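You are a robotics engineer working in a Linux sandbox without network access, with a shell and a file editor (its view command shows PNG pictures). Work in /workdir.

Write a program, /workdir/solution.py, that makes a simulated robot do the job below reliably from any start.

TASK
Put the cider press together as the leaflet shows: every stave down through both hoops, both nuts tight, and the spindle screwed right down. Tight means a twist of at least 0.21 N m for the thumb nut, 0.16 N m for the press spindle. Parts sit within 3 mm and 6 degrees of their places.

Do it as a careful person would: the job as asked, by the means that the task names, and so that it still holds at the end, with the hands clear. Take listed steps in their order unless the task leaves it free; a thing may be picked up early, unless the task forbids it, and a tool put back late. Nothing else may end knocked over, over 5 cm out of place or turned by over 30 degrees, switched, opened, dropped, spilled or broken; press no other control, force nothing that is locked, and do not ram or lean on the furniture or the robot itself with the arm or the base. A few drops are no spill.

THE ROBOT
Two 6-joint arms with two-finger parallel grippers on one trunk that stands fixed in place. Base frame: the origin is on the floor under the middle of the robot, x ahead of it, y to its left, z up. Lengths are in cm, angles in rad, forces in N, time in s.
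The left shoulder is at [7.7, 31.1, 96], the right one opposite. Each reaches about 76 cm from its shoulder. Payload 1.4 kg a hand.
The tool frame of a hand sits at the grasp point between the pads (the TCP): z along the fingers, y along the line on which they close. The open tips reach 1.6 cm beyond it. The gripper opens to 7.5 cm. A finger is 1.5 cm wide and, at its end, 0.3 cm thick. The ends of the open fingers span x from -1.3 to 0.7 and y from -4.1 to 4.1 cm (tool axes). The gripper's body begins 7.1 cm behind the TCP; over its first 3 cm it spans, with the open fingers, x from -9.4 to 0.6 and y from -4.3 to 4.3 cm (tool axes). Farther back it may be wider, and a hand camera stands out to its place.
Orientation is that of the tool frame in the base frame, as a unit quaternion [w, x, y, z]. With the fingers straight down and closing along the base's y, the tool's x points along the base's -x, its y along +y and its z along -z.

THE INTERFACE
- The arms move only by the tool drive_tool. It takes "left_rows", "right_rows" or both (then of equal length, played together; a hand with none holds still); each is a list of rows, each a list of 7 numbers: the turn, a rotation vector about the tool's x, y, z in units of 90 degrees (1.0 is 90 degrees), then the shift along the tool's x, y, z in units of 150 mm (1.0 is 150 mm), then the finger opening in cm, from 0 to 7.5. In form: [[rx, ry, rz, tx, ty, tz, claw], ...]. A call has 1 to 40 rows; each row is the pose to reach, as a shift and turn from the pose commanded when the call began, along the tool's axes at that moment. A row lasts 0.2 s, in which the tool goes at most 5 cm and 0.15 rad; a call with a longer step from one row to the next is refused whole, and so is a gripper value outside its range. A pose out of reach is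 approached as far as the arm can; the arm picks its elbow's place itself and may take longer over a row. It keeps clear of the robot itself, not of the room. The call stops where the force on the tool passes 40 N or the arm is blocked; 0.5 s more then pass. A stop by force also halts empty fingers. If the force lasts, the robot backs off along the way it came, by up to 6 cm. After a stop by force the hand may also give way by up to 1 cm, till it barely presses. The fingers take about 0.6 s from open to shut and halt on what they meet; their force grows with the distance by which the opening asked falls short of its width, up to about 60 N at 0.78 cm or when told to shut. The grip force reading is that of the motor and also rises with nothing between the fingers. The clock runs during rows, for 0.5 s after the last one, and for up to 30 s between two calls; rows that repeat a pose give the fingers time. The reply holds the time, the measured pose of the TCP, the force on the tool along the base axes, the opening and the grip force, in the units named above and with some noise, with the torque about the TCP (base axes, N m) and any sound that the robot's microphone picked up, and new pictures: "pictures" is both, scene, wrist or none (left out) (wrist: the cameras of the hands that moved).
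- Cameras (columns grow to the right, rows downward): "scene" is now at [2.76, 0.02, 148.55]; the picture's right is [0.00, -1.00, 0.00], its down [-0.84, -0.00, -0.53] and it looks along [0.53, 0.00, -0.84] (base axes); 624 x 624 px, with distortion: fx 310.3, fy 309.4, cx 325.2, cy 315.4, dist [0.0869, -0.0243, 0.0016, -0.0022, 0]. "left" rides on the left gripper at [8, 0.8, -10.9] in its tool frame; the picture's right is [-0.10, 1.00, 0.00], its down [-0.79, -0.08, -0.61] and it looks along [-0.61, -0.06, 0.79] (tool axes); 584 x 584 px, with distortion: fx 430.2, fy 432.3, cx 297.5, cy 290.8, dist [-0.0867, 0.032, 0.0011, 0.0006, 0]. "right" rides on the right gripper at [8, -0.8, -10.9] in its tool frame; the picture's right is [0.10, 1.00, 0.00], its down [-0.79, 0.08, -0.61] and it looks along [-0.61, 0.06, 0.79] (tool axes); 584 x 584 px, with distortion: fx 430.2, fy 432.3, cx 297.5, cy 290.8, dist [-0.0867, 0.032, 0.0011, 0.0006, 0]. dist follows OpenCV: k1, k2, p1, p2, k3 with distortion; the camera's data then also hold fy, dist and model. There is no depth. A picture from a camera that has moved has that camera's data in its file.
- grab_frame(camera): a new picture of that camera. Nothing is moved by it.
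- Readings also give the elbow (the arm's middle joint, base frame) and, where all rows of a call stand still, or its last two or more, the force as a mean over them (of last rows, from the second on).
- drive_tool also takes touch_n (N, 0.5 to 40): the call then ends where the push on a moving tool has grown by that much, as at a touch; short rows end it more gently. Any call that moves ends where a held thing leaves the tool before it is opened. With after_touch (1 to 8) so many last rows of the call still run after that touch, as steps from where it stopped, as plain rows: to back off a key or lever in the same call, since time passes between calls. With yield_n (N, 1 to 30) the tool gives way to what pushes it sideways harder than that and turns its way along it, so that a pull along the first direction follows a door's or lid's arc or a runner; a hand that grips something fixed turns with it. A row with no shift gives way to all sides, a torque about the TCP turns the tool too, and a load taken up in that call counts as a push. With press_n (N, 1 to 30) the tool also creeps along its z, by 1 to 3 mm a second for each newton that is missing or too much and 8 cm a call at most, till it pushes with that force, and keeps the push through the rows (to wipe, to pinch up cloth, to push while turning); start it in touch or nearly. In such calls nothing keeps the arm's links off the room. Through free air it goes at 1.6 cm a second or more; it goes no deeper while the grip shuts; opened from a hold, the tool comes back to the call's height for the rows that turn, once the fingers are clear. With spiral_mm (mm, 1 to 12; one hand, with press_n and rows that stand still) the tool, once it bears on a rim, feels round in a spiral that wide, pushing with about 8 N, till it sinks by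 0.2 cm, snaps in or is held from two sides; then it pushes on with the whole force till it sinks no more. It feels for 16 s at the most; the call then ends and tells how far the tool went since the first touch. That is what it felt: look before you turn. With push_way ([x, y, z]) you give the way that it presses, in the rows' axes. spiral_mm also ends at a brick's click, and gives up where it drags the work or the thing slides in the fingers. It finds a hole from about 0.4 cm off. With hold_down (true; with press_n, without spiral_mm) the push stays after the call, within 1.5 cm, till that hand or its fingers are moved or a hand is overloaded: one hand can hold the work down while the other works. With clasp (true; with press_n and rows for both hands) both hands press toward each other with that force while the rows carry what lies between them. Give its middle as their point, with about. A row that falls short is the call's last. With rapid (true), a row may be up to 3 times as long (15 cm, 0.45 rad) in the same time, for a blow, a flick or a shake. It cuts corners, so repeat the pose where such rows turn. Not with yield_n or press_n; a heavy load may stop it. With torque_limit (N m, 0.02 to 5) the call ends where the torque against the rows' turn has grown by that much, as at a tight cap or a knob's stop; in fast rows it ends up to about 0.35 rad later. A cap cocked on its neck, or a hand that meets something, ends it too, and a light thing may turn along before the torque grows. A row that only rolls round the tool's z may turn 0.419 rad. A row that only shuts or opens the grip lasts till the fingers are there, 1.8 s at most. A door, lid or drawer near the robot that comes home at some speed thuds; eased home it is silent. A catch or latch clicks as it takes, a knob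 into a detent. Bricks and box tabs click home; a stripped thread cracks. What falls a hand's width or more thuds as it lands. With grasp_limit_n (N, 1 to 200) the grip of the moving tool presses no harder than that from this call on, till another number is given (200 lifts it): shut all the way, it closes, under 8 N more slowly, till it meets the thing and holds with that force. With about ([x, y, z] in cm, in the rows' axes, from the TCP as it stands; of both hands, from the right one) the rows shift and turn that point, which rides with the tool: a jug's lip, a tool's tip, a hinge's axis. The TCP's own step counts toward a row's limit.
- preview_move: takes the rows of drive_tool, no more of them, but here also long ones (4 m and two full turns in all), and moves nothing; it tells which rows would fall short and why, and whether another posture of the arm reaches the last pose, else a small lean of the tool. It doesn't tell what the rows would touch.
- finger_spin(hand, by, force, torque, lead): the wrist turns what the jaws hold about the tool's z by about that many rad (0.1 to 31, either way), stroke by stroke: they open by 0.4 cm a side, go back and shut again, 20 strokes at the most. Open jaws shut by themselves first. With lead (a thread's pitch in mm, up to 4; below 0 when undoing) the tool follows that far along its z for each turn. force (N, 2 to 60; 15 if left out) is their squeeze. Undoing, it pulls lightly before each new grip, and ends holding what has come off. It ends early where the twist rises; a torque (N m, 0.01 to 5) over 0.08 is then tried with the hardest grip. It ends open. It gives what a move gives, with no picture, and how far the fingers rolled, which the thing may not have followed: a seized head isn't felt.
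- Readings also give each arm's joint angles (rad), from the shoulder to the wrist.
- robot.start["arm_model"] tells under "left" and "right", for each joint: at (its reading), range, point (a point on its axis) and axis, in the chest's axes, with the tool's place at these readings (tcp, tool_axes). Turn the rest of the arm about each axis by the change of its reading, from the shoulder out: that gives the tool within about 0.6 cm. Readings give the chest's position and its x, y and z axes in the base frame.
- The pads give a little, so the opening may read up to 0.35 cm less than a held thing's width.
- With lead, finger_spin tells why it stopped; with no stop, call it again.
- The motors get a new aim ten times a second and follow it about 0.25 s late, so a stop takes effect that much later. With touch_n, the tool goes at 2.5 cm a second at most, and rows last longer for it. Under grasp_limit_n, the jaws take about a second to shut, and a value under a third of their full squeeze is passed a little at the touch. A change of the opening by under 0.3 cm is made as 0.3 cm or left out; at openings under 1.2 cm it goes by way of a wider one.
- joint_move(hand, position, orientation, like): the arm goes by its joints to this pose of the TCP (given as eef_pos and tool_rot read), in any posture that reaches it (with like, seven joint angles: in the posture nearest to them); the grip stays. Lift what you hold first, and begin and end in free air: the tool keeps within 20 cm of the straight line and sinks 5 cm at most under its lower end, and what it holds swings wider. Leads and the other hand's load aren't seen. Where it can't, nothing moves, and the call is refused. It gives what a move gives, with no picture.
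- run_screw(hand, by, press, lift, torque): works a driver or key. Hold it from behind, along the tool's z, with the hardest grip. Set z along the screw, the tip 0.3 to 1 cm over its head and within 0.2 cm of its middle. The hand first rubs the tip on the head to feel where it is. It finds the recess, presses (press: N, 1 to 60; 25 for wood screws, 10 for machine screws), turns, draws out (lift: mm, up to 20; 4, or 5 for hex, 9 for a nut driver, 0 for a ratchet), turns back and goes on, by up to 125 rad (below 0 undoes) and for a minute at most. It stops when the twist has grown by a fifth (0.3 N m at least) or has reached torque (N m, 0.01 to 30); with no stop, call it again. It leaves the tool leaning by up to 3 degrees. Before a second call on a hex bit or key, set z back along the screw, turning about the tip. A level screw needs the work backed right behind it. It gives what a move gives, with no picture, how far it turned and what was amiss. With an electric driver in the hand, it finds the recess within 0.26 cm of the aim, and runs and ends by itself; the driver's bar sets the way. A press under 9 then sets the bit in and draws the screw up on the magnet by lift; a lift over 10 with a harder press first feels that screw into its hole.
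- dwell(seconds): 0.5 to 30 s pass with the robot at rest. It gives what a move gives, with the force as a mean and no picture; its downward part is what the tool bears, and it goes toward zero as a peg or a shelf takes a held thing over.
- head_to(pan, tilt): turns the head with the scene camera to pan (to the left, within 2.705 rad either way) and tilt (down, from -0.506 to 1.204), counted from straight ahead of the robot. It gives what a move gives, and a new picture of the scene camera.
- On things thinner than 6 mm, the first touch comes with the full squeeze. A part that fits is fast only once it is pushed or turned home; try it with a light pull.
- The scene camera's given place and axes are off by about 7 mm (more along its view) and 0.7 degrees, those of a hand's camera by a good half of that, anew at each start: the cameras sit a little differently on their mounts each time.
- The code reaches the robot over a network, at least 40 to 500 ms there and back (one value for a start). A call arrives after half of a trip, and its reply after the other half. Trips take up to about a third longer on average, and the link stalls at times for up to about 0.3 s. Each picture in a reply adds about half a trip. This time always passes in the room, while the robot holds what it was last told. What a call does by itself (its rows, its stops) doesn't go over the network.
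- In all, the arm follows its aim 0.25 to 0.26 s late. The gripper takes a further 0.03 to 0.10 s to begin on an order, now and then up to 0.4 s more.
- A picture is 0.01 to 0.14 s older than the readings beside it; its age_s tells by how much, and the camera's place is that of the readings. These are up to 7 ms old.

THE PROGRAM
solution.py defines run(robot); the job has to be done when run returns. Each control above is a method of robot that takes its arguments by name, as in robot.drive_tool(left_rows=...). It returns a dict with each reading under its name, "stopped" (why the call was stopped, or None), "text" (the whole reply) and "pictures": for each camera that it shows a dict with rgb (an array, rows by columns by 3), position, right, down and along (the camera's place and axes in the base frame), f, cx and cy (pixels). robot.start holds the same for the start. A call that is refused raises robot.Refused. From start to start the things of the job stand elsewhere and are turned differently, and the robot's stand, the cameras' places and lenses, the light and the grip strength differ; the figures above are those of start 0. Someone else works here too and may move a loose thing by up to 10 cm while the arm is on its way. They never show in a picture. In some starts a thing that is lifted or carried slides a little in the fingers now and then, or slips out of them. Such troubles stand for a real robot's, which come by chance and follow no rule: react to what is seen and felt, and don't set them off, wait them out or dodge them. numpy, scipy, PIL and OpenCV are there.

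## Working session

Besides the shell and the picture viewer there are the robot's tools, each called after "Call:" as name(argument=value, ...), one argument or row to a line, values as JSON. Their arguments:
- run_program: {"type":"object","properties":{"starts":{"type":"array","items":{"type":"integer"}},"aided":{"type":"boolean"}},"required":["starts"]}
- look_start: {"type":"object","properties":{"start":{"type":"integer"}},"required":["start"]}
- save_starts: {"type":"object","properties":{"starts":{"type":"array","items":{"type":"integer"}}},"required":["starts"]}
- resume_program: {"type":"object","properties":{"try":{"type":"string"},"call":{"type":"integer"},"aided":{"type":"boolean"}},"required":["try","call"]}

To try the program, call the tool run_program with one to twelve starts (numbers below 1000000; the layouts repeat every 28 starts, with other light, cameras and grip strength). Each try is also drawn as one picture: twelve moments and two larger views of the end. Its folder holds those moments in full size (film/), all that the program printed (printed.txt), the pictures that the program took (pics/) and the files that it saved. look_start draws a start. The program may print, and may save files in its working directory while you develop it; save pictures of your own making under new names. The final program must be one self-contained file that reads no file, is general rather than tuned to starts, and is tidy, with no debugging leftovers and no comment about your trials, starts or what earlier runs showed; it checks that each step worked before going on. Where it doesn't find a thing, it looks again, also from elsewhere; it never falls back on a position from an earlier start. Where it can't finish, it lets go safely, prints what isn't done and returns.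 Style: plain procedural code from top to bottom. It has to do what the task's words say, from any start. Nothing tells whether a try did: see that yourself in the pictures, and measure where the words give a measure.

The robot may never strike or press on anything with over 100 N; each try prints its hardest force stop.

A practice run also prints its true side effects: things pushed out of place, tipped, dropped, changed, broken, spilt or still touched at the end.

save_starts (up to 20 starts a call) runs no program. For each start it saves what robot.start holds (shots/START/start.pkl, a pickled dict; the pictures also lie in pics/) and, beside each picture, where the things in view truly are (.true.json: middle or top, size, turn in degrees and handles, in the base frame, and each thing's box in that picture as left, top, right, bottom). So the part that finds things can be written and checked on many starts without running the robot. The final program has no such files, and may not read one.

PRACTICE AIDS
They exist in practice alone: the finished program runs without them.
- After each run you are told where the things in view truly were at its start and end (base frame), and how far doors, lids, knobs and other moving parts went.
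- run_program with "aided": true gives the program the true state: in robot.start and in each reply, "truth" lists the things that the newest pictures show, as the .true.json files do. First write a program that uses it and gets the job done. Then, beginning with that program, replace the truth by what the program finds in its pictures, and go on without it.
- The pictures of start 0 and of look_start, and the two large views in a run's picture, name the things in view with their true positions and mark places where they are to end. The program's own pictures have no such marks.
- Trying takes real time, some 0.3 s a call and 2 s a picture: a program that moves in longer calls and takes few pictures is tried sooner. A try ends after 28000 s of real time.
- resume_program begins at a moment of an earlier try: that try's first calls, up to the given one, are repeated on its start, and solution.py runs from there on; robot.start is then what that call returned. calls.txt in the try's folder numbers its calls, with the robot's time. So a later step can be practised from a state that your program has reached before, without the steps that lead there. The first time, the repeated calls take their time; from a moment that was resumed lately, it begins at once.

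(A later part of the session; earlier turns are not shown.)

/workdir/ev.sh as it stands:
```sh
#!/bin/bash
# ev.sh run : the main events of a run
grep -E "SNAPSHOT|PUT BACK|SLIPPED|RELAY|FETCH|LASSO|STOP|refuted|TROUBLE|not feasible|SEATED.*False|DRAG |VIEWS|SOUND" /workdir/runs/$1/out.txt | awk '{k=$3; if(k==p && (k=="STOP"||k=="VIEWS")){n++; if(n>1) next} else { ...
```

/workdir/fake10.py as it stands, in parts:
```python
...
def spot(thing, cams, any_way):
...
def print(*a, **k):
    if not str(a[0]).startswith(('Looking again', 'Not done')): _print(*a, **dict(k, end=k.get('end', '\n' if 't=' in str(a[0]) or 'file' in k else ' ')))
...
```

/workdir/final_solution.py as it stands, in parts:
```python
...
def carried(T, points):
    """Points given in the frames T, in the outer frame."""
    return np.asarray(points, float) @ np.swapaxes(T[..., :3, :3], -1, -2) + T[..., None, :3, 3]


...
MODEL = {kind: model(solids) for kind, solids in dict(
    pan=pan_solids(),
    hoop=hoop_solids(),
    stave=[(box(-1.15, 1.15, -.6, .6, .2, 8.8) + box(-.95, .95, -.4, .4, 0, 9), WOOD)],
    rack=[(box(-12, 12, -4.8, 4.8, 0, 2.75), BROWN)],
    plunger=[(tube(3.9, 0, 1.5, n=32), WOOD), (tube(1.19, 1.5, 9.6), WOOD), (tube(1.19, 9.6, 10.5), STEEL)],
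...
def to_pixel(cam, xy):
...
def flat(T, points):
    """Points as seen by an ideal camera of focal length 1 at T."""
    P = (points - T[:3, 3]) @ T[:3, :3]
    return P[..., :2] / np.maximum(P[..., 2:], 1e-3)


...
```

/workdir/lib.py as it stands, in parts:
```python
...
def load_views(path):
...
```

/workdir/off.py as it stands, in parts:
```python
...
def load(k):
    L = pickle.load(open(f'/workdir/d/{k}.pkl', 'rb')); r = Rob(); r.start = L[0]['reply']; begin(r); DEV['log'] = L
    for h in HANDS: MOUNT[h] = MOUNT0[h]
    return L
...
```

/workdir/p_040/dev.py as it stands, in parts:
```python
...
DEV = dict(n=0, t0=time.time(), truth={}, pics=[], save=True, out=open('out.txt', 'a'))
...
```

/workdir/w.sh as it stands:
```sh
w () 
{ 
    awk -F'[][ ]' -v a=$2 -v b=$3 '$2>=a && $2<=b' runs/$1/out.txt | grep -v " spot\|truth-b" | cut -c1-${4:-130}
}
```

```bash
cd /workdir && cat > t74.py <<'E'
import sys
exec(open('/workdir/lib.py').read())
def show(path, out):
    thing, cams = load_views(path)
    DEV['spots'] = []
    ok = spot(thing, cams, True)
    ims = []
    for cam in cams:
        im = np.clip(cam['rgb'][..., ::-1], 0, 255).astype(np.uint8).copy()
        if ok:
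            m = MODEL[thing['kind']]
            uv = to_pixel(cam, flat(cam['T'], carried(thing['T'], m['points'])))
            for a, b in m['ends'][::1]:
                pass
            for p in uv[::3]: cv2.circle(im, (int(p[0]), int(p[1])), 1, (0, 255, 255), -1)
        ims.append(im[::-1, ::-1])
    cv2.imwrite(out, np.hstack(ims))
show(sys.argv[1], '/workdir/v/a.png')
E
OMP_NUM_THREADS=1 python t74.py /workdir/runs/042_start433/views7.pkl | cut -c1-150 | head -50
```

```text
[0 450]     spot hoop [55.82 -30.78 77.07] yaw -79 tilt 0 0.24 0.32  1.14 
[0 450]     spot hoop [55.83 -30.77 77.01] yaw -8 tilt 180 0.00 0.47  1.11 
[0 450]     spot hoop [55.83 -30.78 77.06] yaw -8 tilt 0 0.12 0.32  1.10 
[0 450]     spot hoop [55.83 -30.77 77.02] yaw -116 tilt 180 0.20 0.46  -0.51 
[0 450]     spot hoop [55.83 -30.78 77.06] yaw -115 tilt 0 0.13 0.32  1.17 
[0 450]     spot hoop [55.82 -30.78 77.06] yaw 29 tilt 0 0.12 0.33  1.11 
[0 450]     spot hoop [55.83 -30.77 77.02] yaw -80 tilt 180 0.00 0.50  1.14 
[0 450]     spot hoop [55.83 -30.77 77.01] yaw 172 tilt 180 0.00 0.47  1.20 
[0 450]     spot hoop [55.83 -30.77 77.02] yaw 100 tilt 180 0.00 0.51  1.14 
[0 450]     spot hoop [55.82 -30.78 77.07] yaw 101 tilt 0 0.24 0.32  1.13 
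[0 450]     spot hoop [55.83 -30.78 77.06] yaw 137 tilt 0 0.28 0.32  1.16 
[0 450]     spot hoop [55.83 -30.77 77.01] yaw 64 tilt 180 0.20 0.46  -0.51 
[0 450]     spot hoop [59.58 -28.85 77.17] yaw 99 tilt 179 -0.53 0.06  2.89 
[0 450]     spot hoop [55.83 -30.77 77.02] yaw -80 tilt 180 0.00 0.50 P 1.14 no
[0 450]     spot hoop [55.83 -30.77 77.01] yaw 64 tilt 180 0.20 0.46 P -0.51 
[0 450]     spot hoop [55.83 -30.77 77.01] yaw -44 tilt 180 0.00 0.46 P 1.12 no
[0 450]     spot hoop [55.83 -30.77 77.02] yaw 100 tilt 180 0.00 0.51 P 1.14 no
[0 450]     spot hoop [55.83 -30.78 77.06] yaw 29 tilt 0 0.12 0.33 P 1.11 no
[0 450]     spot hoop [55.83 -30.77 77.01] yaw 136 tilt 180 0.00 0.46 P 1.16 no
[0 450]     spot hoop [55.83 -30.78 77.06] yaw -8 tilt 0 0.12 0.32 P 1.11 no
[0 450]     spot hoop [55.83 -30.78 77.06] yaw 137 tilt 0 0.28 0.32 P 1.16 no
[0 450]     spot hoop [55.83 -30.78 77.07] yaw 65 tilt 0 0.13 0.32 P 1.11 no
[0 450]     spot hoop [55.83 -30.77 77.01] yaw -116 tilt 180 0.20 0.46 P -0.51 
[0 450]     spot hoop [55.83 -30.78 77.06] yaw -115 tilt 0 0.13 0.32 P 1.17 no
[0 450]     spot hoop [55.83 -30.77 77.01] yaw 172 tilt 180 0.00 0.47 P 1.20 no
[0 450]     spot hoop [59.30 -28.34 77.22] yaw 100 tilt 176 -0.53 0.05 P 3.00 no
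[0 450]   see1 r hoo:1748/0.40 lea:87/0.00 sle:1/0.66 sle:62/0.67 nut:28/0.44 |u|=1.1
[0 450]     truth-belief hoop [-1.10 0.18 -0.03] tilt 180 pan [-1.15 0.05 0.07]
```

View /workdir/v/a.png

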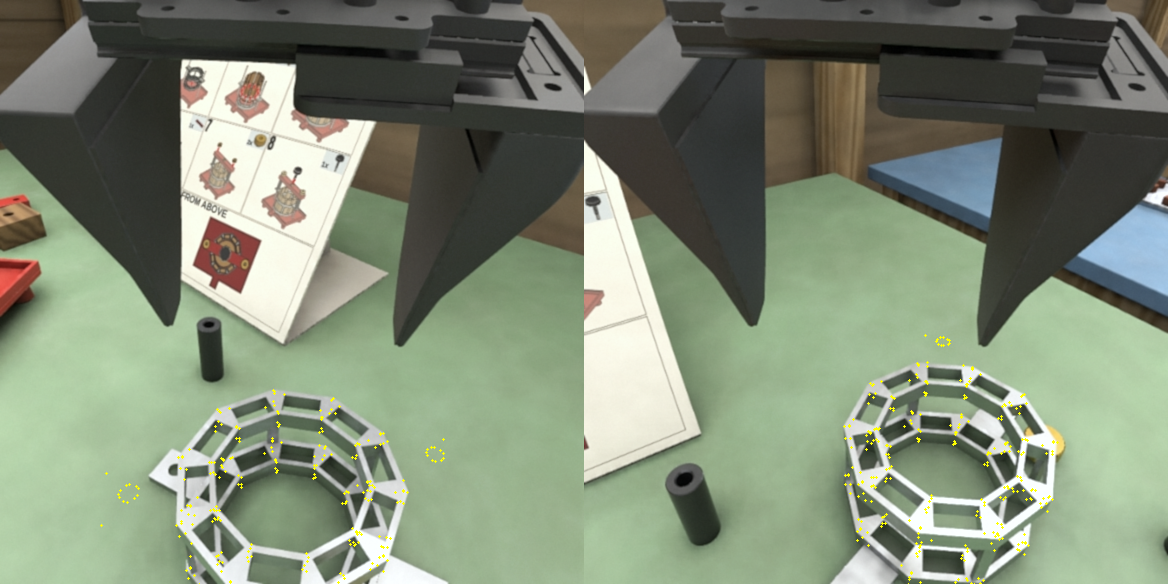

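```bash
cd /workdir && source w.sh; ./ev.sh 042_start425 | head -14; w 042_start425 96 118 170; echo ------; w 042_start433 78 96 170; cat ov.py
```

```text
[39 66] SNAPSHOT survey call 39 real 90 cpu 18
[39 66] RELAY plunger right 0.92 [37.78 -11.46 74.00] [43.88 -55.87 74.00]
[52 118] DRAG -8.50 [-11.59 -3.11 0.00] (left 0.02)
[67 158]   VIEWS 1 pan (right right) (((49.70 -5.80 83.00) 0))
[67 158] DRAG 8.50 [-12.00 0.00 0.00] (left 0.02)
[84 204]   VIEWS 2 pan (left right) (((41.50 -4.20 83.00) 0))
[84 204] DRAG -8.50 [-1.55 5.80 0.00] (left 0.02)
[101 249]   VIEWS 3 pan (left left) (((39.90 1.30 83.00) 0))
[101 249] SNAPSHOT pan call 101 real 355 cpu 99
[101 249] RELAY hoop right 0.20 [58.17 -34.88 74.00] [46.60 -39.96 80.02]
[118 315] refuted nut 0.10 56
[118 315]   VIEWS 4 hoop (right right) (((45.60 -35.90 78.00) 9))
[118 315]   VIEWS 5 nut (right right) ()
   ... 70 more
[99 245]   see28 l lea:44/0.61 rac:95/0.72 sta:57/0.41 sta:65/0.40 sta:49/0.48 sta:47/0.44 sta:32/0.48 sta:1/0.03 hoo:402/0.50 bea:95/0.65 blo:45/0.58 spi:17/0.85 sle:59/
[101 249]   see29 l lea:59/0.53 hoo:250/0.46 plu:57/0.50 blo:15/0.72 sle:32/0.65 sle:30/0.59 nut:21/0.55 nut:25/0.22 |u|=1.7
[101 249]   VIEWS 3 pan (left left) (((39.90 1.30 83.00) 0))
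[101 249]   see30 l pan:694/0.56 lea:59/0.53 hoo:250/0.46 plu:50/0.57 blo:15/0.73 sle:32/0.66 sle:30/0.60 nut:21/0.56 nut:15/0.36 |u|=0.7
[101 249] pan at [41.38 0.60 73.88] [0.24 -0.42 -0.03 -0.00 -0.00 0.02] 0.00
[101 249] SNAPSHOT pan call 101 real 355 cpu 99
[101 249] RELAY hoop right 0.20 [58.17 -34.88 74.00] [46.60 -39.96 80.02]
[102 285] in sight hoop 0.74
[103 285]   see31 r hoo:1905/0.66 sle:64/0.65 sle:77/0.67 nut:43/0.69 nut:104/0.65 |u|=2.2
[104 288] in sight hoop 0.60
[105 288]   see32 r hoo:2091/0.65 sle:52/0.70 sle:41/0.63 nut:11/0.61 nut:132/0.66 |u|=2.0
[106 290] at grip hoop [-0.14 -0.05 0.01 -0.00 -0.00 0.00] (1.00 -1.30 -0.70)
[107 292] width 1.94 1.98 4.78 57.90
[110 299]   see33 r hoo:1844/0.67 lea:143/0.62 |u|=2.2
[114 306]   see34 r hoo:1176/0.05 nut:35/0.66 |u|=1.4
[114 306]   see35 r hoo:1413/0.07 nut:56/0.65 |u|=1.5
[114 306]   see36 r hoo:1154/0.05 nut:34/0.66 |u|=1.4
[116 310]   see37 r lea:0/0.00 plu:154/0.70 nut:13/0.00 |u|=0.7
[118 315]   see38 r lea:64/0.37 pan:205/0.50 bea:47/0.58 plu:11/0.64 blo:36/0.43 spi:30/0.82 sle:29/0.60 sle:40/0.20 nut:55/0.69 nut:54/0.02 |u|=2.0
[118 315]   see39 r sle:40/0.23 |u|=0.0
[118 315]   see40 r nut:56/0.10 |u|=0.0
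[118 315] refuted nut 0.10 56
[118 315]   VIEWS 4 hoop (right right) (((45.60 -35.90 78.00) 9))
[118 315]   VIEWS 5 nut (right right) ()
------
[78 211]   see27 r lea:84/0.36 rac:77/0.61 sta:46/0.33 sta:38/0.35 sta:36/0.34 sta:22/0.29 sta:33/0.29 sta:10/0.19 sta:7/0.26 sta:9/0.12 sta:8/0.13 bea:112/0.55 blo:71/0.
[78 211]   VIEWS 3 pan (left right) (((44.80 7.50 83.00) 0))
[78 211]   see28 r pan:618/0.51 lea:84/0.36 rac:74/0.63 sta:46/0.33 sta:38/0.36 sta:35/0.34 sta:22/0.29 sta:33/0.29 sta:10/0.19 sta:7/0.26 sta:9/0.12 sta:8/0.13 bea:101/0
[78 211] pan at [46.75 6.35 73.90] [0.06 -0.27 -0.11 -0.00 -0.00 0.02] 1.54
[78 211] SNAPSHOT pan call 78 real 303 cpu 85
[78 211] RELAY hoop right 0.19 [67.70 -38.70 74.00] [46.98 -53.29 80.02]
[79 246] in sight hoop 0.71
[80 246]   see29 r hoo:1889/0.56 |u|=2.3
[81 249] in sight hoop 0.63
[82 249]   see30 r hoo:1784/0.58 |u|=1.5
[83 252] at grip hoop [0.11 -0.04 0.16 -0.00 -0.01 0.00] (1.80 -1.10 -0.10)
[84 254] width 1.96 1.98 4.78 50.60
[87 261]   see31 r hoo:1434/0.64 |u|=1.5
[91 269]   see32 r hoo:1868/0.10 |u|=0.0
[91 269]   see33 r hoo:1893/0.12 |u|=0.0
[91 269]   see34 r hoo:1870/0.10 |u|=0.0
[93 275]   see35 r lea:0/0.00 nut:26/0.60 |u|=0.3
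[95 280]   see36 r lea:61/0.15 pan:91/0.50 bea:13/0.57 blo:16/0.41 sle:44/0.69 nut:68/0.69 nut:51/0.35 |u|=1.3
[95 280]   VIEWS 4 hoop (right right) (((52.00 -47.90 77.10) 0))
[95 280]   see37 r hoo:1457/0.61 lea:61/0.11 pan:91/0.50 bea:13/0.58 blo:16/0.41 sle:44/0.71 nut:68/0.70 nut:30/0.57 |u|=0.7
[95 280] RELAY hoop right 0.19 [53.01 -47.94 74.06] [64.12 -39.02 80.02]
[96 314] in sight hoop 0.79
# ov.py run scale n... : overlays side by side -> v/a.png
import cv2, numpy as np, sys
ims = []
for n in sys.argv[3:]:
    im = cv2.imread(f'/workdir/runs/{sys.argv[1]}/o/{int(n):03d}.jpg')
    for part in np.split(im, round(im.shape[1] / im.shape[0]), 1):
        s = int(1168 * float(sys.argv[2])); part = cv2.resize(part, (s, s), interpolation=cv2.INTER_AREA); cv2.putText(part, n, (5, 25), 0, .8, (0, 0, 255), 2); ims.append(part)
c = min(len(ims), max(1, 1700 // s)); ims += [ims[0] * 0] * (-len(ims) % c)
cv2.imwrite('/workdir/v/a.png', np.vstack([np.hstack(ims[i:i + c]) for i in range(0, len(ims), c)]))
```

```bash
cd /workdir && python - <<'E'
import cv2, numpy as np
ims=[]
for run,ns in (('042_start425',(33,34)),('042_start433',(31,32))):
    ims.append(np.hstack([cv2.resize(cv2.imread(f'runs/{run}/o/{n:03d}.jpg'),(560,560),interpolation=cv2.INTER_AREA) for n in ns]))
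cv2.imwrite('v/a.png',np.vstack(ims))
E
sed -n 106,116p runs/042_start425/calls.txt | cut -c1-200; sed -n 85,93p runs/042_start433/calls.txt | cut -c1-200
```

```text
106 290.4 s drive_tool
107 291.6 s drive_tool
108 292.9 s drive_tool
109 298.9 s drive_tool
110 299.0 s grab_frame
111 302.1 s drive_tool
112 303.4 s drive_tool
113 305.6 s drive_tool
114 305.8 s grab_frame
115 310.3 s drive_tool
116 310.4 s grab_frame
85 255.1 s drive_tool
86 261.4 s drive_tool
87 261.8 s grab_frame
88 265.1 s drive_tool
89 266.5 s drive_tool
90 269.0 s drive_tool
91 269.4 s grab_frame
92 275.2 s drive_tool
93 275.6 s grab_frame
```

View /workdir/v/a.png

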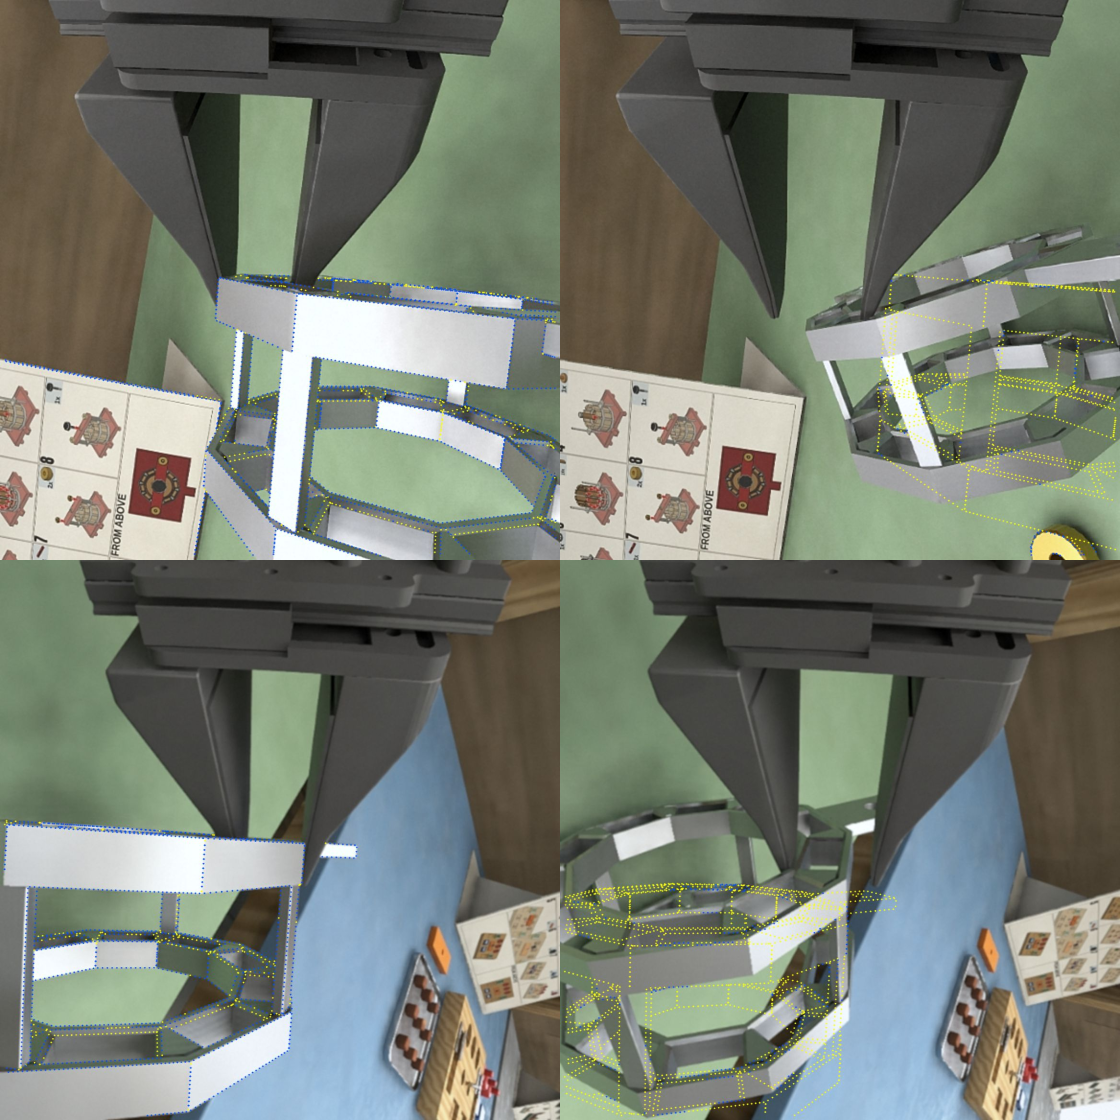

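```bash
cd /workdir && cat p/05_moves.py
```

```text
# ---------------------------------------------------------------- keeping clear

ARMS_APART = 5.


def standing(skip=()):
    """All that stands about, as [(prisms, pose)].

    A lost thing may be anywhere near its last place, and ghosts are what a plan has to leave room for.
    """
    things = [(BULK[thing['kind']], thing['T']) for thing in others_than(skip) if not thing['hand']]
    for thing in THINGS:
        if thing['lost'] and thing['was'] and not thing['on']:
            corners = carried(thing['T'], MODEL[thing['kind']]['points']) - pivot(thing)
            things.append((np.array([[0, 0, -30, corners[:, 2].max(), 0, 0, norm(corners[:, :2]).max() + 5, 99]]), pose(p=pivot(thing))))
    return things + NOW['walls'] + NOW['ghosts'] + [(BULK['trunk'], np.eye(4))]


def obstacles(skip=()):
    return prism_set(standing(skip))


def prism_set(placed):
    prisms = np.vstack([p for p, _ in placed])
    frames = np.array([T @ pose(p=[x, y, (bottom + top) / 2]) for p, T in placed for x, y, bottom, top in p[:, :4]])
    half = np.c_[prisms[:, 4:6] + prisms[:, 6:7], (prisms[:, 3] - prisms[:, 2]) / 2]
    return dict(prisms=prisms, frames=frames, half=half, extent=(np.abs(frames[:, :3, :3]) @ half[..., None])[..., 0])


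def gaps(points, radii, room, far=3.):
    """The gap between balls and the nearest prism of room, counted up to far."""
    P, r = points.reshape(-1, 3), np.broadcast_to(radii, points.shape[:-1]).ravel()
    gap = np.full(len(P), far)
    for prism, frame, half, extent in zip(room['prisms'], room['frames'], room['half'], room['extent']):
        near = np.flatnonzero(P[:, 2] - r < frame[2, 3] + extent[2] + far)
        near = near[(np.abs(P[near, :2] - frame[:2, 3]) < extent[:2] + far + r[near, None]).all(1)]
        if len(near):
            local = np.abs((P[near] - frame[:3, 3]) @ frame[:3, :3])
            out = local[:, :2] - prism[4:6]
            side = norm(np.maximum(out, 0)) + np.minimum(out.max(1), 0) - prism[6]
            out = np.c_[np.maximum(side, -side - prism[7]), local[:, 2] - half[2]]
            gap[near] = np.minimum(gap[near], norm(np.maximum(out, 0)) + np.minimum(out.max(1), 0) - r[near])
    return gap.reshape(points.shape[:-1])


def arm_balls(hand, T, opening):
    """Balls that fill hand, wrist and forearm with the tool at the poses T."""
    balls = BALLS[hand]
    points, wrist, _ = chain(hand, inverse(hand, T))
    own = balls[:, :3] + np.multiply.outer(opening, balls[:, 4:] * EY / 2)
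    joint = carried(pose(wrist, points[..., 3, :]), [[-6.3, 0, 0], [-3.5, 0, -6], [0, 0, -7.4]])
    forearm = points[..., 2:3, :] + (points[..., 1:2, :] - points[..., 2:3, :]) * np.linspace(.2, 1, 5)[:, None]
    return np.concatenate([carried(T, own), joint, forearm], -2), np.r_[balls[:, 3], 4, 3.3, 4, [4.2] * 5]


def clearance(hand, T, opening, room, cargo=None, partner=None):
    """The least gap that the arm, and points that it carries, keep with the tool at the poses T."""
    points, radii = arm_balls(hand, T, opening)
    if cargo is not None:
        points, radii = np.concatenate([points, carried(T, cargo)], -2), np.r_[radii, np.zeros(len(cargo))]
    gap = np.minimum(gaps(points, radii, room), points[..., 2] - radii - TABLE).min(-1)
    if partner is not None:
        theirs, sizes = partner
        coarse = (radii > .9) | (np.arange(len(radii)) % 4 == 0)
        points, radii = points[..., coarse, :], radii[coarse]
        apart = norm(points)[..., None] ** 2 + norm(theirs) ** 2 - 2 * points @ theirs.T
        gap = np.minimum(gap, (np.sqrt(np.maximum(apart, 0)) - radii[:, None] - sizes).min((-1, -2)) - ARMS_APART)
    return gap


def cargo_of(hand):
    thing = held(hand)
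    return carried(thing['T'], SKIN[thing['kind']]) if thing else None


def as_partner(hand, poses=None):
    """Balls that fill an arm where it is, or at each of some poses."""
    poses = tool(hand)[None] if poses is None else poses
    points, radii = arm_balls(hand, poses, width(hand))
    coarse = (radii > .9) | (np.arange(len(radii)) % 4 == 0)
    points, radii = points[:, coarse].reshape(-1, 3), np.tile(radii[coarse], len(poses))
    if held(hand):
        cargo = carried(poses, cargo_of(hand)).reshape(-1, 3)
        points, radii = np.vstack([points, cargo]), np.r_[radii, np.zeros(len(cargo))]
    return points, radii


def route(hand, goal, opening):
    """Tool poses between which the arm gets to goal by its joints without touching anything, or None.

    If the hand is hemmed in, more ways are tried, and at last narrower ones.
    """
    start, room, cargo, partner = tool(hand), obstacles(), cargo_of(hand), as_partner(OTHER[hand])
    ends = np.array([start, goal])
    at_ends = clearance(hand, ends, opening, room, cargo, partner)
    vias = [raised(backed(T, back), up) for T in ends for back, up in ((0, 3), (0, 7), (0, 12), (0, 17), (5, 0), (5, 5), (10, 4), (7, 11))]
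    middle = inverse(hand, ends)[:, 0]

    def roomy(T, least, slope):
        wanted = np.minimum(at_ends, least) - .15 + slope * norm(T[:, None, :3, 3] - ends[:, :3, 3])
        return clearance(hand, T, opening, room, cargo, partner) >= np.minimum(wanted.min(1), 1.5)

    for count, *margin in ((12, 1.5, .2), (60, 1.5, .2), (100, .7, .07)):
        towards = RANDOM.uniform(middle.min() - .3, middle.max() + .3, count)
        places = SHOULDER[hand] + turn(UP, towards)[:, :, 0] * RANDOM.uniform(26, 56, (count, 1)) + UP * RANDOM.uniform(2, 20, (count, 1))
        extra = pose(leaning(towards + RANDOM.normal(0, .5, count), RANDOM.uniform(.5, 1.3, count)), places)
        nearby = shifted(ends, RANDOM.uniform([-10, -10, 0], [10, 10, 10], (count - 12, 2, 3))).reshape(-1, 4, 4)
        nodes = np.concatenate([np.array(vias), extra, nearby])
        nodes = nodes[ease(hand, nodes) > .03]
        nodes = np.concatenate([ends, nodes[roomy(nodes, *margin)]])
        q = inverse(hand, nodes)
        cost = norm((q[:, None] - q) * [45, 35, 30, 22, 22, 22]) + 4
        free = set()
        while True:
            before = dijkstra(cost, indices=0, return_predecessors=True)[1]
            if before[1] < 0:
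                break
            path = [1]
            while path[0]:
                path.insert(0, before[path[0]])
            for a, b in zip(path, path[1:]):
                if (a, b) not in free:
                    if not roomy(forward(hand, np.linspace(q[a], q[b], int(cost[a, b] / 1.2))), *margin).all():
                        cost[a, b] = cost[b, a] = 0
                        break
                    free.add((a, b))
            else:
                return nodes[path]
    return None


# ---------------------------------------------------------------- moving

def paced(at, step, angle=.13):
    """Poses at(0..1), a row apart, that start and end gently."""
    for n in range(1, 400):
        speed = np.minimum(np.minimum(np.arange(n), np.arange(n)[::-1]) + 1, 3)
        T = at(np.r_[0, np.cumsum(speed) / speed.sum()])
        turns = norm(rotvec(T[1:, :3, :3] @ np.swapaxes(T[:-1, :3, :3], 1, 2)))
        if norm(np.diff(T[:, :3, 3], axis=0)).max() <= step and turns.max() <= angle:
            return list(T[1:])


def straight(A, B, step=1.5):
    return paced(lambda s: twisted(A, np.outer(s, twist_to(A, B))), step)


def rows_for(hand, commands, opening):
    D = inv(NOW['command'][hand]) @ commands
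    return np.c_[rotvec(D[:, :3, :3]) / (np.pi / 2), D[:, :3, 3] / 15, np.full(len(D), opening)].tolist()


def play(commands, free=True, **options):
    """Plays commanded poses {hand: poses}. Returns why the robot stopped on the way, if it did."""
    for k in range(0, max(len(T) for T in commands.values()), 40):
        rows = {hand + '_rows': rows_for(hand, T[k:k + 40], NOW['opening'][hand]) for hand, T in commands.items()}
        reply = NOW['robot'].drive_tool(**rows, **options)
        take_readings(reply)
        stopped = reply['stopped'] or next((key for key in reply if 'out of reach' in key), None)
        for hand, T in commands.items():
            last = T[k:k + 40][-1]
            NOW['calm'][hand] = 0 if stopped else NOW['calm'][hand] + free
            trust = 1 if stopped else free * max(1 / (NOW['calm'][hand] + 1), .12)
            NOW['command'][hand] = twisted(last, trust * twist_to(last, NOW['reading'][hand]))
        trace_play(commands, reply, stopped, options)
        check_loads()
        if stopped:
            return stopped
    return None


def small_steps(hand, commands, angle=.147):
    """Fills in commands wherever the step from the one before is too long for a row."""
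    T = np.concatenate([NOW['command'][hand][None], commands])
    return np.array([row for A, B in zip(T, T[1:]) for row in paced(lambda s: twisted(A, np.outer(s, twist_to(A, B))), 4.8, angle)])


def commands_for(hand, poses, angle=.147):
    """The commands that truly bring the tool to poses."""
    return small_steps(hand, forward(hand, angles_for(hand, np.array(poses))), angle)


def aimed(hand):
    """Where the tool would truly be if it were just where it was told to go."""
    return tool(hand) @ inv(NOW['reading'][hand]) @ NOW['command'][hand]


def glide(hand, goal, step=1.5, **options):
    """Moves the tool in a straight line."""
    return play({hand: commands_for(hand, straight(aimed(hand), goal, step) + [goal])}, **options)


def set_jaws(hand, opening, **options):
    NOW['opening'][hand] = opening
    return play({hand: np.array([NOW['command'][hand]] * 2)}, free=False, **options)


def withdraw(hand):
    """Takes the fingers away from what is between or beside them."""
    start, room = aimed(hand), obstacles()
    ways = np.array([backed(start, 4.5), raised(backed(start, 2.5), 2.5), raised(start, 4.5), backed(start, 3.)])
    steps = np.array([twisted(start, np.outer([.2, .4, .7, 1], twist_to(start, T))) for T in ways])
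    gap = clearance(hand, steps, width(hand), room, partner=as_partner(OTHER[hand]))
    worth = np.interp(gap.min(1), [-3, -.4, .25], [-40, -1.6, 1]) + .2 * np.minimum(gap[:, -1], 1.5)
    worth += 200 * np.minimum(ease(hand, steps).min(1) - .02, 0)
    if ease(hand, ways[worth.argmax()]) > -.02:
        glide(hand, ways[worth.argmax()], 1.)


def park_poses(hand):
    towards, out, high = grid(SIDE[hand] * np.array([.95, .6, .2, -.3]), [30, 25], [6, 12])
    return pose(leaning(towards, .45), SHOULDER[hand] + turn(UP, towards)[:, :, 0] * out[:, None] + UP * high[:, None])


def make_way(hand, partner):
    """Parks an arm if it is near balls that the other one is going to fill."""
    room, opening = obstacles(), width(hand)
    if clearance(hand, tool(hand), opening, room, partner=partner) >= min(clearance(hand, tool(hand), opening, room), 1.5):
        return
    poses = park_poses(hand)
    poses = poses[(ease(hand, poses) > .05) & (clearance(hand, poses, opening, room, partner=partner) > 1.5)]
    if not any(travel(hand, T, ask=False) for T in poses):
        raise RuntimeError('the arms are in each other\'s way')


def travel(hand, goal, opening=None, then=(), ask=True):
    """Takes the tool to goal round all obstacles, with room for the poses that it will then take. Tells whether it got there."""
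    opening = NOW['opening'][hand] if opening is None else opening
    widest = width(hand) if held(hand) else max(opening, width(hand))
    if ease(hand, goal) < 0:
        return False
    if not held(hand) and clearance(hand, tool(hand), widest, obstacles()) < .3:
        withdraw(hand)
    if ask:
        make_way(OTHER[hand], as_partner(hand, np.array([goal, *then])))
    path = route(hand, goal, widest)
    if path is None and ask and travel(OTHER[hand], park_poses(OTHER[hand])[0], ask=False):
        path = route(hand, goal, widest)
    if path is None:
        return False
    q = inverse(hand, path)
    poses = [T for a, b in zip(q, q[1:]) for T in paced(lambda s: forward(hand, a + np.outer(s, b - a)), 3.5 if held(hand) else 4.4)]
    NOW['opening'][hand] = opening
    commands = np.concatenate([NOW['command'][hand][None], commands_for(hand, poses + [goal])])
    if stopped := play({hand: commands[1:]}):
        reached = norm(commands[:, :3, 3] - NOW['reading'][hand][:3, 3]).argmin()
        play({hand: small_steps(hand, commands[:max(reached, 1)][:-6:-1])})
    return not stopped


def park():
    """Takes both hands up and aside."""
    for hand in HANDS:
        poses = park_poses(hand)
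        if norm(twist_to(poses[0], tool(hand))) > 1:
            any(travel(hand, T, None if held(hand) else 7.5, ask=False) for T in poses)
```

```bash
cd /workdir && cat mk.sh; ls p; cat p/x9.py 2>/dev/null | head -30; python - <<'E'
import pickle,glob,sys
import numpy as np
d=pickle.load(open('runs/042_start433/views7.pkl','rb'))
print([t for t in d['truth'] if t['name']=='hoop frame'])
E
grep -h "VIEWS [0-9]* hoop" runs/*/out.txt | wc -l; grep -c "VIEWS [0-9]* hoop" runs/*/out.txt | grep -v ":0"
```

```text
#!/bin/bash
# mk.sh files... : practice build
cd /workdir; cat p/0*.py p/dev.py "$@" > solution.py; python -c "import ast;ast.parse(open('solution.py').read())"; python -m pyflakes solution.py 2>/dev/null | head
01_geometry.py
02_shapes.py
03_edges.py
04_belief.py
05_moves.py
06_find.py
07_plan.py
07b_look.py
08_work.py
09_screw.py
09b_pan.py
09c_run.py
dev.py
x1.py
x10.py
x2.py
x3.py
x4.py
x5.py
x6.py
x7.py
x8.py
x9.py


def run(robot):
    robot = Spy(robot); begin(robot); DEV['save'] = False
    survey(); park(); cam = scan(0.); truth = DEV['last_truth']; snapshot('survey')
    log = []; rng = np.random.default_rng(1)
    targets = np.array([pivot(t) for t in THINGS if t['kind'] in ('pan', 'rack', 'hoop') and not t['lost']])
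    for hand in HANDS:
        n = 40000
        q = np.c_[rng.uniform(-1.4, 1.4, n), rng.uniform(-.6, 1.4, n), np.where(rng.random(n) < .6, rng.uniform(.46, 1.3, n), rng.uniform(1.3, 2.3, n)), rng.uniform(-.6, 1.45, n), rng.uniform(-1, 1, n), rng.uniform(-1.7, 1.7, n)]
        T = forward(hand, q); C = T @ MOUNT[hand]
        P = np.einsum('nkj,nji->nki', targets - C[:, None, :3, 3], C[:, :3, :3])
        good = ((P[..., 2] > 14) & (P[..., 2] < 42) & (np.abs(P[..., 0] / P[..., 2]) < .35) & (np.abs(P[..., 1] / P[..., 2] + .2) < .25)).any(1) & (ease(hand, T) > .03) & (T[:, 2, 3] > 82) & (np.abs(T[:, 2, 1]) < .6)
        i = np.flatnonzero(good)[:1500]; i = i[clearance(hand, T[i], 7.5, obstacles(), partner=as_partner(OTHER[hand])) > 2.9]
        bins = np.digitize(q[i, 2], [.6, .75, .9, 1.1, 1.4, 1.8]); i = np.concatenate([i[bins == b][:6] for b in range(7)])
        left = list(i); at = inverse(hand, tool(hand))
        while left:
            k = min(left, key=lambda k: norm(q[k] - at)); left.remove(k); at = q[k]
            if travel(hand, T[k], 7.5):
                r = robot.grab_frame(camera=hand); log.append(dict(hand=hand, read=NOW['reading'][hand], picture=r['pictures'][hand], truth=r.get('truth')))
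        park()
    pickle.dump(dict(log=log, truth=truth), open('log.pkl', 'wb'))
    print(len(log))
[{'name': 'hoop frame', 'centre': [54.7, -30.6, 77.1], 'size': [19.6, 12.6, 6.2], 'yaw': -79.0, 'tilt': 180, 'foot_top_z': [74.0, 80.2]}]
191
runs/037_start344/out.txt:1
runs/039_start396/out.txt:1
runs/042_start425/out.txt:178
runs/042_start427/out.txt:4
runs/042_start433/out.txt:4
runs/042_start444/out.txt:3
```

```bash
cd /workdir && cat p/04_belief.py
```

```text
# ---------------------------------------------------------------- what is believed about arms, cameras and things

# An arm's errors: of its base, its joints' zeros, their give under weight, the load, the tool, a rest that wanders,
# a shift of the tool that comes about through the joints, and the log of the most that a joint adds for that shift.
BASE, ZEROS, GIVE, LOAD, TOOL, WANDER, SHIFT, MOST = np.split(np.arange(33), [6, 12, 16, 17, 23, 29, 32])
AT = {'left': np.arange(33), 'right': 33 + np.arange(33), 'scene': 66 + np.arange(6)}
STATE = np.zeros(72)
COV = np.zeros((72 + 6 * 24,) * 2)
THINGS = []
PIVOT = pose(p=[45, 0, 80])
WANDERS = np.repeat([.075, .0025], 3)
MOUNT = {hand: pose(turn(EY, -.6595) @ turn(UP, np.pi / 2), [8, .8 * SIDE[hand], -11]) for hand in HANDS}
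for _hand in HANDS:
    MOUNT[_hand][:3, :3] = turn(UP, .0977 * SIDE[_hand]) @ MOUNT[_hand][:3, :3]


def spread(shift, angle, lift=None, lean=None):
    """Covariance of a twist; lift and lean, where given, hold for the height and for turns about level axes."""
    lift, lean = shift if lift is None else lift, angle if lean is None else lean
    return np.diag([shift, shift, lift, lean, lean, angle]) ** 2


def begin(robot):
    NOW.update(robot=robot, command={}, opening={}, calm={}, reading={}, walls=[], ghosts=[], table=None, green=False, tint={},
               gains=dict.fromkeys(AT, np.ones(3, np.float32)))
    THINGS.clear()
    COV[:], STATE[:] = 0, 0
    bases = np.r_[AT['left'][BASE], AT['right'][BASE]]
    COV[np.ix_(bases, bases)] = np.kron(np.ones((2, 2)), spread(.6, .009))
    COV[np.ix_(AT['scene'], AT['scene'])] = spread(.7, .012)
    for hand in HANDS:
        STATE[AT[hand][np.r_[BASE[4], GIVE, SHIFT, MOST]]] = -.015, .0006, .002, .008, .02, .3, 0, .5, np.log(.16)
        L = np.diag(np.r_[[.2] * 3, [.004] * 3, [.012] * 3, .06, .04, .05, .001, .004, .005, .008, 0,
                          [.08] * 3, [.004] * 3, WANDERS, .35, .4, .3, .25])
        # The shift undoes most of what the wrist's zeros do to the tool's place.
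        L[SHIFT] += np.array([[24.6, 0, 0], [0, 9, -5], [-3.2, 0, 0]]) @ L[ZEROS[3:]]
        COV[np.ix_(AT[hand], AT[hand])] += L @ L.T
    take_readings(robot.start)
    for hand in HANDS:
        NOW['command'][hand], NOW['opening'][hand], NOW['calm'][hand] = NOW['reading'][hand], 7.5, 0


def take_readings(reply):
    NOW['reply'] = reply
    for hand in HANDS:
        T = pose(Rotation.from_quat(np.roll(reply[hand + '_tool_rot'], -1)).as_matrix(), reply[hand + '_eef_pos'])
        way = twist_to(NOW['reading'].get(hand, T), T)
        fade(hand, np.exp(-norm(way[:3]) / 12 - norm(way[3:]) / .8))
        NOW['reading'][hand] = T


def fade(hand, share):
    """Keeps only a share of what is known about an arm's wandering error."""
    at = AT[hand][WANDER]
    STATE[at] *= share
    COV[at] *= share
    COV[:, at] *= share
    COV[at, at] += (1 - share ** 2) * WANDERS ** 2


def width(hand):
    return NOW['reply'][hand + '_gripper_width']


def droop(hand, q, x):
    """How far the joints truly are from the readings q."""
    links = chain(hand, np.maximum(q, [-9, -9, .3, -9, -9, -9]))
    nudge = np.linalg.solve(joint_slopes(*links), np.broadcast_to(np.r_[x[SHIFT], 0, 0, 0], q.shape)[..., None])[..., 0]
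    nudge /= (1 + (np.abs(nudge).max(-1, keepdims=True) / np.exp(x[MOST])) ** 8) ** (1 / 8)
    return x[ZEROS] + nudge + np.insert(x[GIVE] * weight_torques(*links, x[LOAD][0]), [0, 4], 0, -1)


def tool(hand, x=None):
    """Where the tool truly is."""
    x = STATE[AT[hand]] if x is None else x
    q = inverse(hand, NOW['reading'][hand])
    T = twisted(PIVOT, x[BASE]) @ inv(PIVOT) @ forward(hand, q + droop(hand, q, x)) @ twisted(np.eye(4), x[TOOL])
    return twisted(T, x[WANDER])


def angles_for(hand, T, rounds=5):
    """The joint readings at which the tool truly is at T."""
    x = STATE[AT[hand]]
    q = bare = inverse(hand, PIVOT @ inv(twisted(PIVOT, x[BASE])) @ twisted(T, -x[WANDER]) @ inv(twisted(np.eye(4), x[TOOL])))
    for _ in range(rounds):
        q = bare - droop(hand, q, x)
    return q


def ease(hand, T):
    return slack(angles_for(hand, T, 2))


def tool_slopes(hand, point):
    """How the twist, about point, of what rides on a tool depends on the state."""
    x, H = STATE[AT[hand]], np.zeros((6, len(COV)))
    T = tool(hand)
    H[:, AT[hand]] = twist_at(T[:3, 3], point) @ np.transpose([twist_to(T, tool(hand, x + e)) for e in 1e-4 * np.eye(len(x))]) / 1e-4
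    return H


def new_thing(kind, T=np.eye(4), on=None):
    THINGS.append(dict(kind=kind, at=len(STATE) + 6 * len(THINGS) + np.arange(6), T=T, on=on, hand=None, seat=None,
                       lost=True, was=None, checked=False, tries=0))
    return THINGS[-1]


def settle_thing(thing, T, cov, on=None, hand=None):
    """Believes a thing to be at T, forgetting all else about it. One that is on another shares that one's errors;
    for one in a hand, T is in the tool's frame."""
    at = thing['at']
    COV[at], COV[:, at] = 0, 0
    if on:
        M = twist_at(on['T'][:3, 3], T[:3, 3])
        COV[at] = M @ COV[on['at']]
        COV[:, at] = COV[:, on['at']] @ M.T
    thing.update(T=T, on=on, hand=hand, lost=False)
    M = twist_at(pivot(thing), T[:3, 3])
    COV[np.ix_(at, at)] += M @ cov @ M.T


def pivot(thing):
    """The point about which a thing is likely to turn: the grip if it is held, else its middle."""
    return UP if thing['hand'] else carried(thing['T'], [MODEL[thing['kind']]['middle']])[0]


def of_kind(kind):
    return [thing for thing in THINGS if thing['kind'] == kind]


def with_riders(thing):
    return [thing] + [rider for other in THINGS if other['on'] is thing for rider in with_riders(other)]


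def base_of(thing):
    return base_of(thing['on']) if thing['on'] else thing


def press():
    return with_riders(of_kind('pan')[0])


def held(hand):
    return next((thing for thing in THINGS if thing['hand'] == hand), None)


def where(thing):
    return tool(thing['hand']) @ thing['T'] if thing['hand'] else thing['T']


def doubt(thing, cov):
    """Allows for a thing having moved, together with all that is on it."""
    M = np.zeros((len(COV), 6))
    for other in with_riders(thing):
        M[other['at']] = twist_at(pivot(thing), other['T'][:3, 3])
    COV[:] += M @ cov @ M.T


def thing_slopes(thing):
    hand = thing['hand']
    H = tool_slopes(hand, where(thing)[:3, 3]) if hand else np.zeros((6, len(COV)))
    H[:, thing['at']] = both(tool(hand)[:3, :3]) if hand else np.eye(6)
    if thing['kind'] in ROUND:
        axis = where(thing)[:3, 2]
        H[3:] -= np.outer(axis, axis) @ H[3:]
    return H


def camera_pose(cam):
    if cam['name'] == 'scene':
        return cam['given'] @ twisted(np.eye(4), STATE[AT['scene']])
    return tool(cam['name']) @ MOUNT[cam['name']]


def camera_slopes(cam):
    if cam['name'] != 'scene':
        return tool_slopes(cam['name'], cam['T'][:3, 3])
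    H = np.zeros((6, len(COV)))
    H[:, AT['scene']] = both(cam['T'][:3, :3])
    return H


def snap(name):
    cam = camera(name, NOW['robot'].grab_frame(camera=name)['pictures'][name])
    cam['T'] = camera_pose(cam)
    return cam


def hand_bodies(hand, T):
    jaws = {s: T @ pose(p=s * EY * width(hand) / 2) for s in (-1, 1)}
    return [(part[s], jaws[s]) for part in (FINGER, KNUCKLE) for s in (-1, 1)] + [(PALM, T)]


def arm_bodies(hand):
    T = tool(hand)
    points, wrist, _ = chain(hand, inverse(hand, T))
    ways = unit(np.diff(points[:3], axis=0))
    links = [pose(np.c_[np.cross(wrist[:, 1], way), wrist[:, 1], way], start) for start, way in zip(points, ways)]
    return hand_bodies(hand, T) + [(RIG[hand], T), (MODEL['wrist'], pose(wrist, points[3]))] + [(MODEL['link'], link) for link in links]


def bodies_of(things):
    return [(MODEL[thing['kind']], where(thing)) for thing in things]


def others_than(group):
    return [thing for thing in THINGS if not thing['lost'] and not any(thing is member for member in group)]


def lose(thing):
    for other in with_riders(thing):
        other['lost'] = True
    thing.update(was=(thing['T'], thing['on']), on=None, seat=None)


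def lost_things():
    return [thing for thing in THINGS if thing['lost'] and not thing['on']]


def set_load(hand, mass):
    at = AT[hand][LOAD]
    COV[at], COV[:, at] = 0, 0
    STATE[at], COV[at, at] = mass, (mass / 2) ** 2


def check_loads():
    """Breaks off the work if a part has slipped out of a hand; that part is then lost somewhere below it."""
    for hand in HANDS:
        thing = held(hand)
        if thing and NOW['opening'][hand] == 0 and width(hand) < thing['across'] - .6:
            low = carried(where(thing), SKIN[thing['kind']])[:, 2].min()
            settle_thing(thing, raised(where(thing), TABLE - low), spread(1., .1))
            lose(thing)
            set_load(hand, 0.)
            trace('SLIPPED', thing['kind'], thing['T'][:3, 3], low - TABLE, width(hand))
            raise InterruptedError('the ' + thing['kind'] + ' has slipped out')


def fits(things, least):
    """Tells whether some things, taken together, fitted the pictures in which they were last looked for."""
    points = [thing['points'] for thing in things]
    return least == 0 or sum(points) >= 10 and np.average([thing['worth'] for thing in things], weights=points) >= least


def see(cams, teams, company=()):
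    """Fits teams [(things, least worth)], and some company, to fresh pictures, and believes the result if each team fits.

    Each thing's 'points' and 'worth' then tell how much of its outline showed and how well that fitted.
    """
    group = list({id(thing): thing for things, _ in [*teams, (company, 0)] for thing in things}.values())
    for cam in cams:
        cam['T'] = camera_pose(cam)
    H = np.vstack([camera_slopes(cam) for cam in cams] + [thing_slopes(thing) for thing in group])
    blur = np.tile([.015, .015, .015, .0008, .0008, .0008], len(cams) + len(group))
    values, vectors = np.linalg.eigh(H @ COV @ H.T + np.diag(blur ** 2))
    still, arms = bodies_of(others_than(group)), {hand: arm_bodies(hand) for hand in HANDS}

    def rest(cam, T):
        if cam['name'] == 'scene':
            return still + arms['left'] + arms['right']
        return still + arms[OTHER[cam['name']]] + hand_bodies(cam['name'], T @ inv(MOUNT[cam['name']]))

    crisp = np.array([CRISP.get(thing['kind'], 1) for thing in group])
    u, told, points, worth = match(cams, bodies_of(group), rest, vectors * np.sqrt(values), .26 * crisp)
    worth /= crisp
    for thing, n, w in zip(group, points, worth):
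        thing.update(points=n, worth=w)
    trace_see(cams, group, points, worth, u)
    if not all(fits(*team) for team in teams):
        return False
    K = COV @ H.T @ (vectors / np.sqrt(values))
    change = K @ u
    COV[:] -= K @ (np.eye(len(u)) - np.linalg.inv(np.eye(len(u)) + told)) @ K.T
    COV[:] = (COV + COV.T) / 2
    STATE[:] += change[:len(STATE)]
    for thing in THINGS:
        thing['T'] = twisted(thing['T'], change[thing['at']])
    trace_belief(group)
    return True


def see_anew(cams, doubts, teams, company=()):
    """Like see, but allows for things having moved by [(thing, covariance)]."""
    before = COV.copy()
    for thing, cov in doubts:
        doubt(thing, cov)
    seen = see(cams, teams, company)
    if not seen:
        COV[:] = before
    return seen


def fit_mount(cams, start):
    """Finds how a hand's camera sits on its mount, from the open fingers in its pictures."""
    hand = cams[0]['name']
    bodies = hand_bodies(hand, np.eye(4))
    L = np.vstack([np.sqrt(spread(.35, .004))] * len(cams) + [np.zeros((12, 6))])
    u = match([dict(cam, T=start) for cam in cams], bodies[:2], lambda cam, T: bodies[2:], L)[0]
    MOUNT[hand] = twisted(start, L[:6] @ u)
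```

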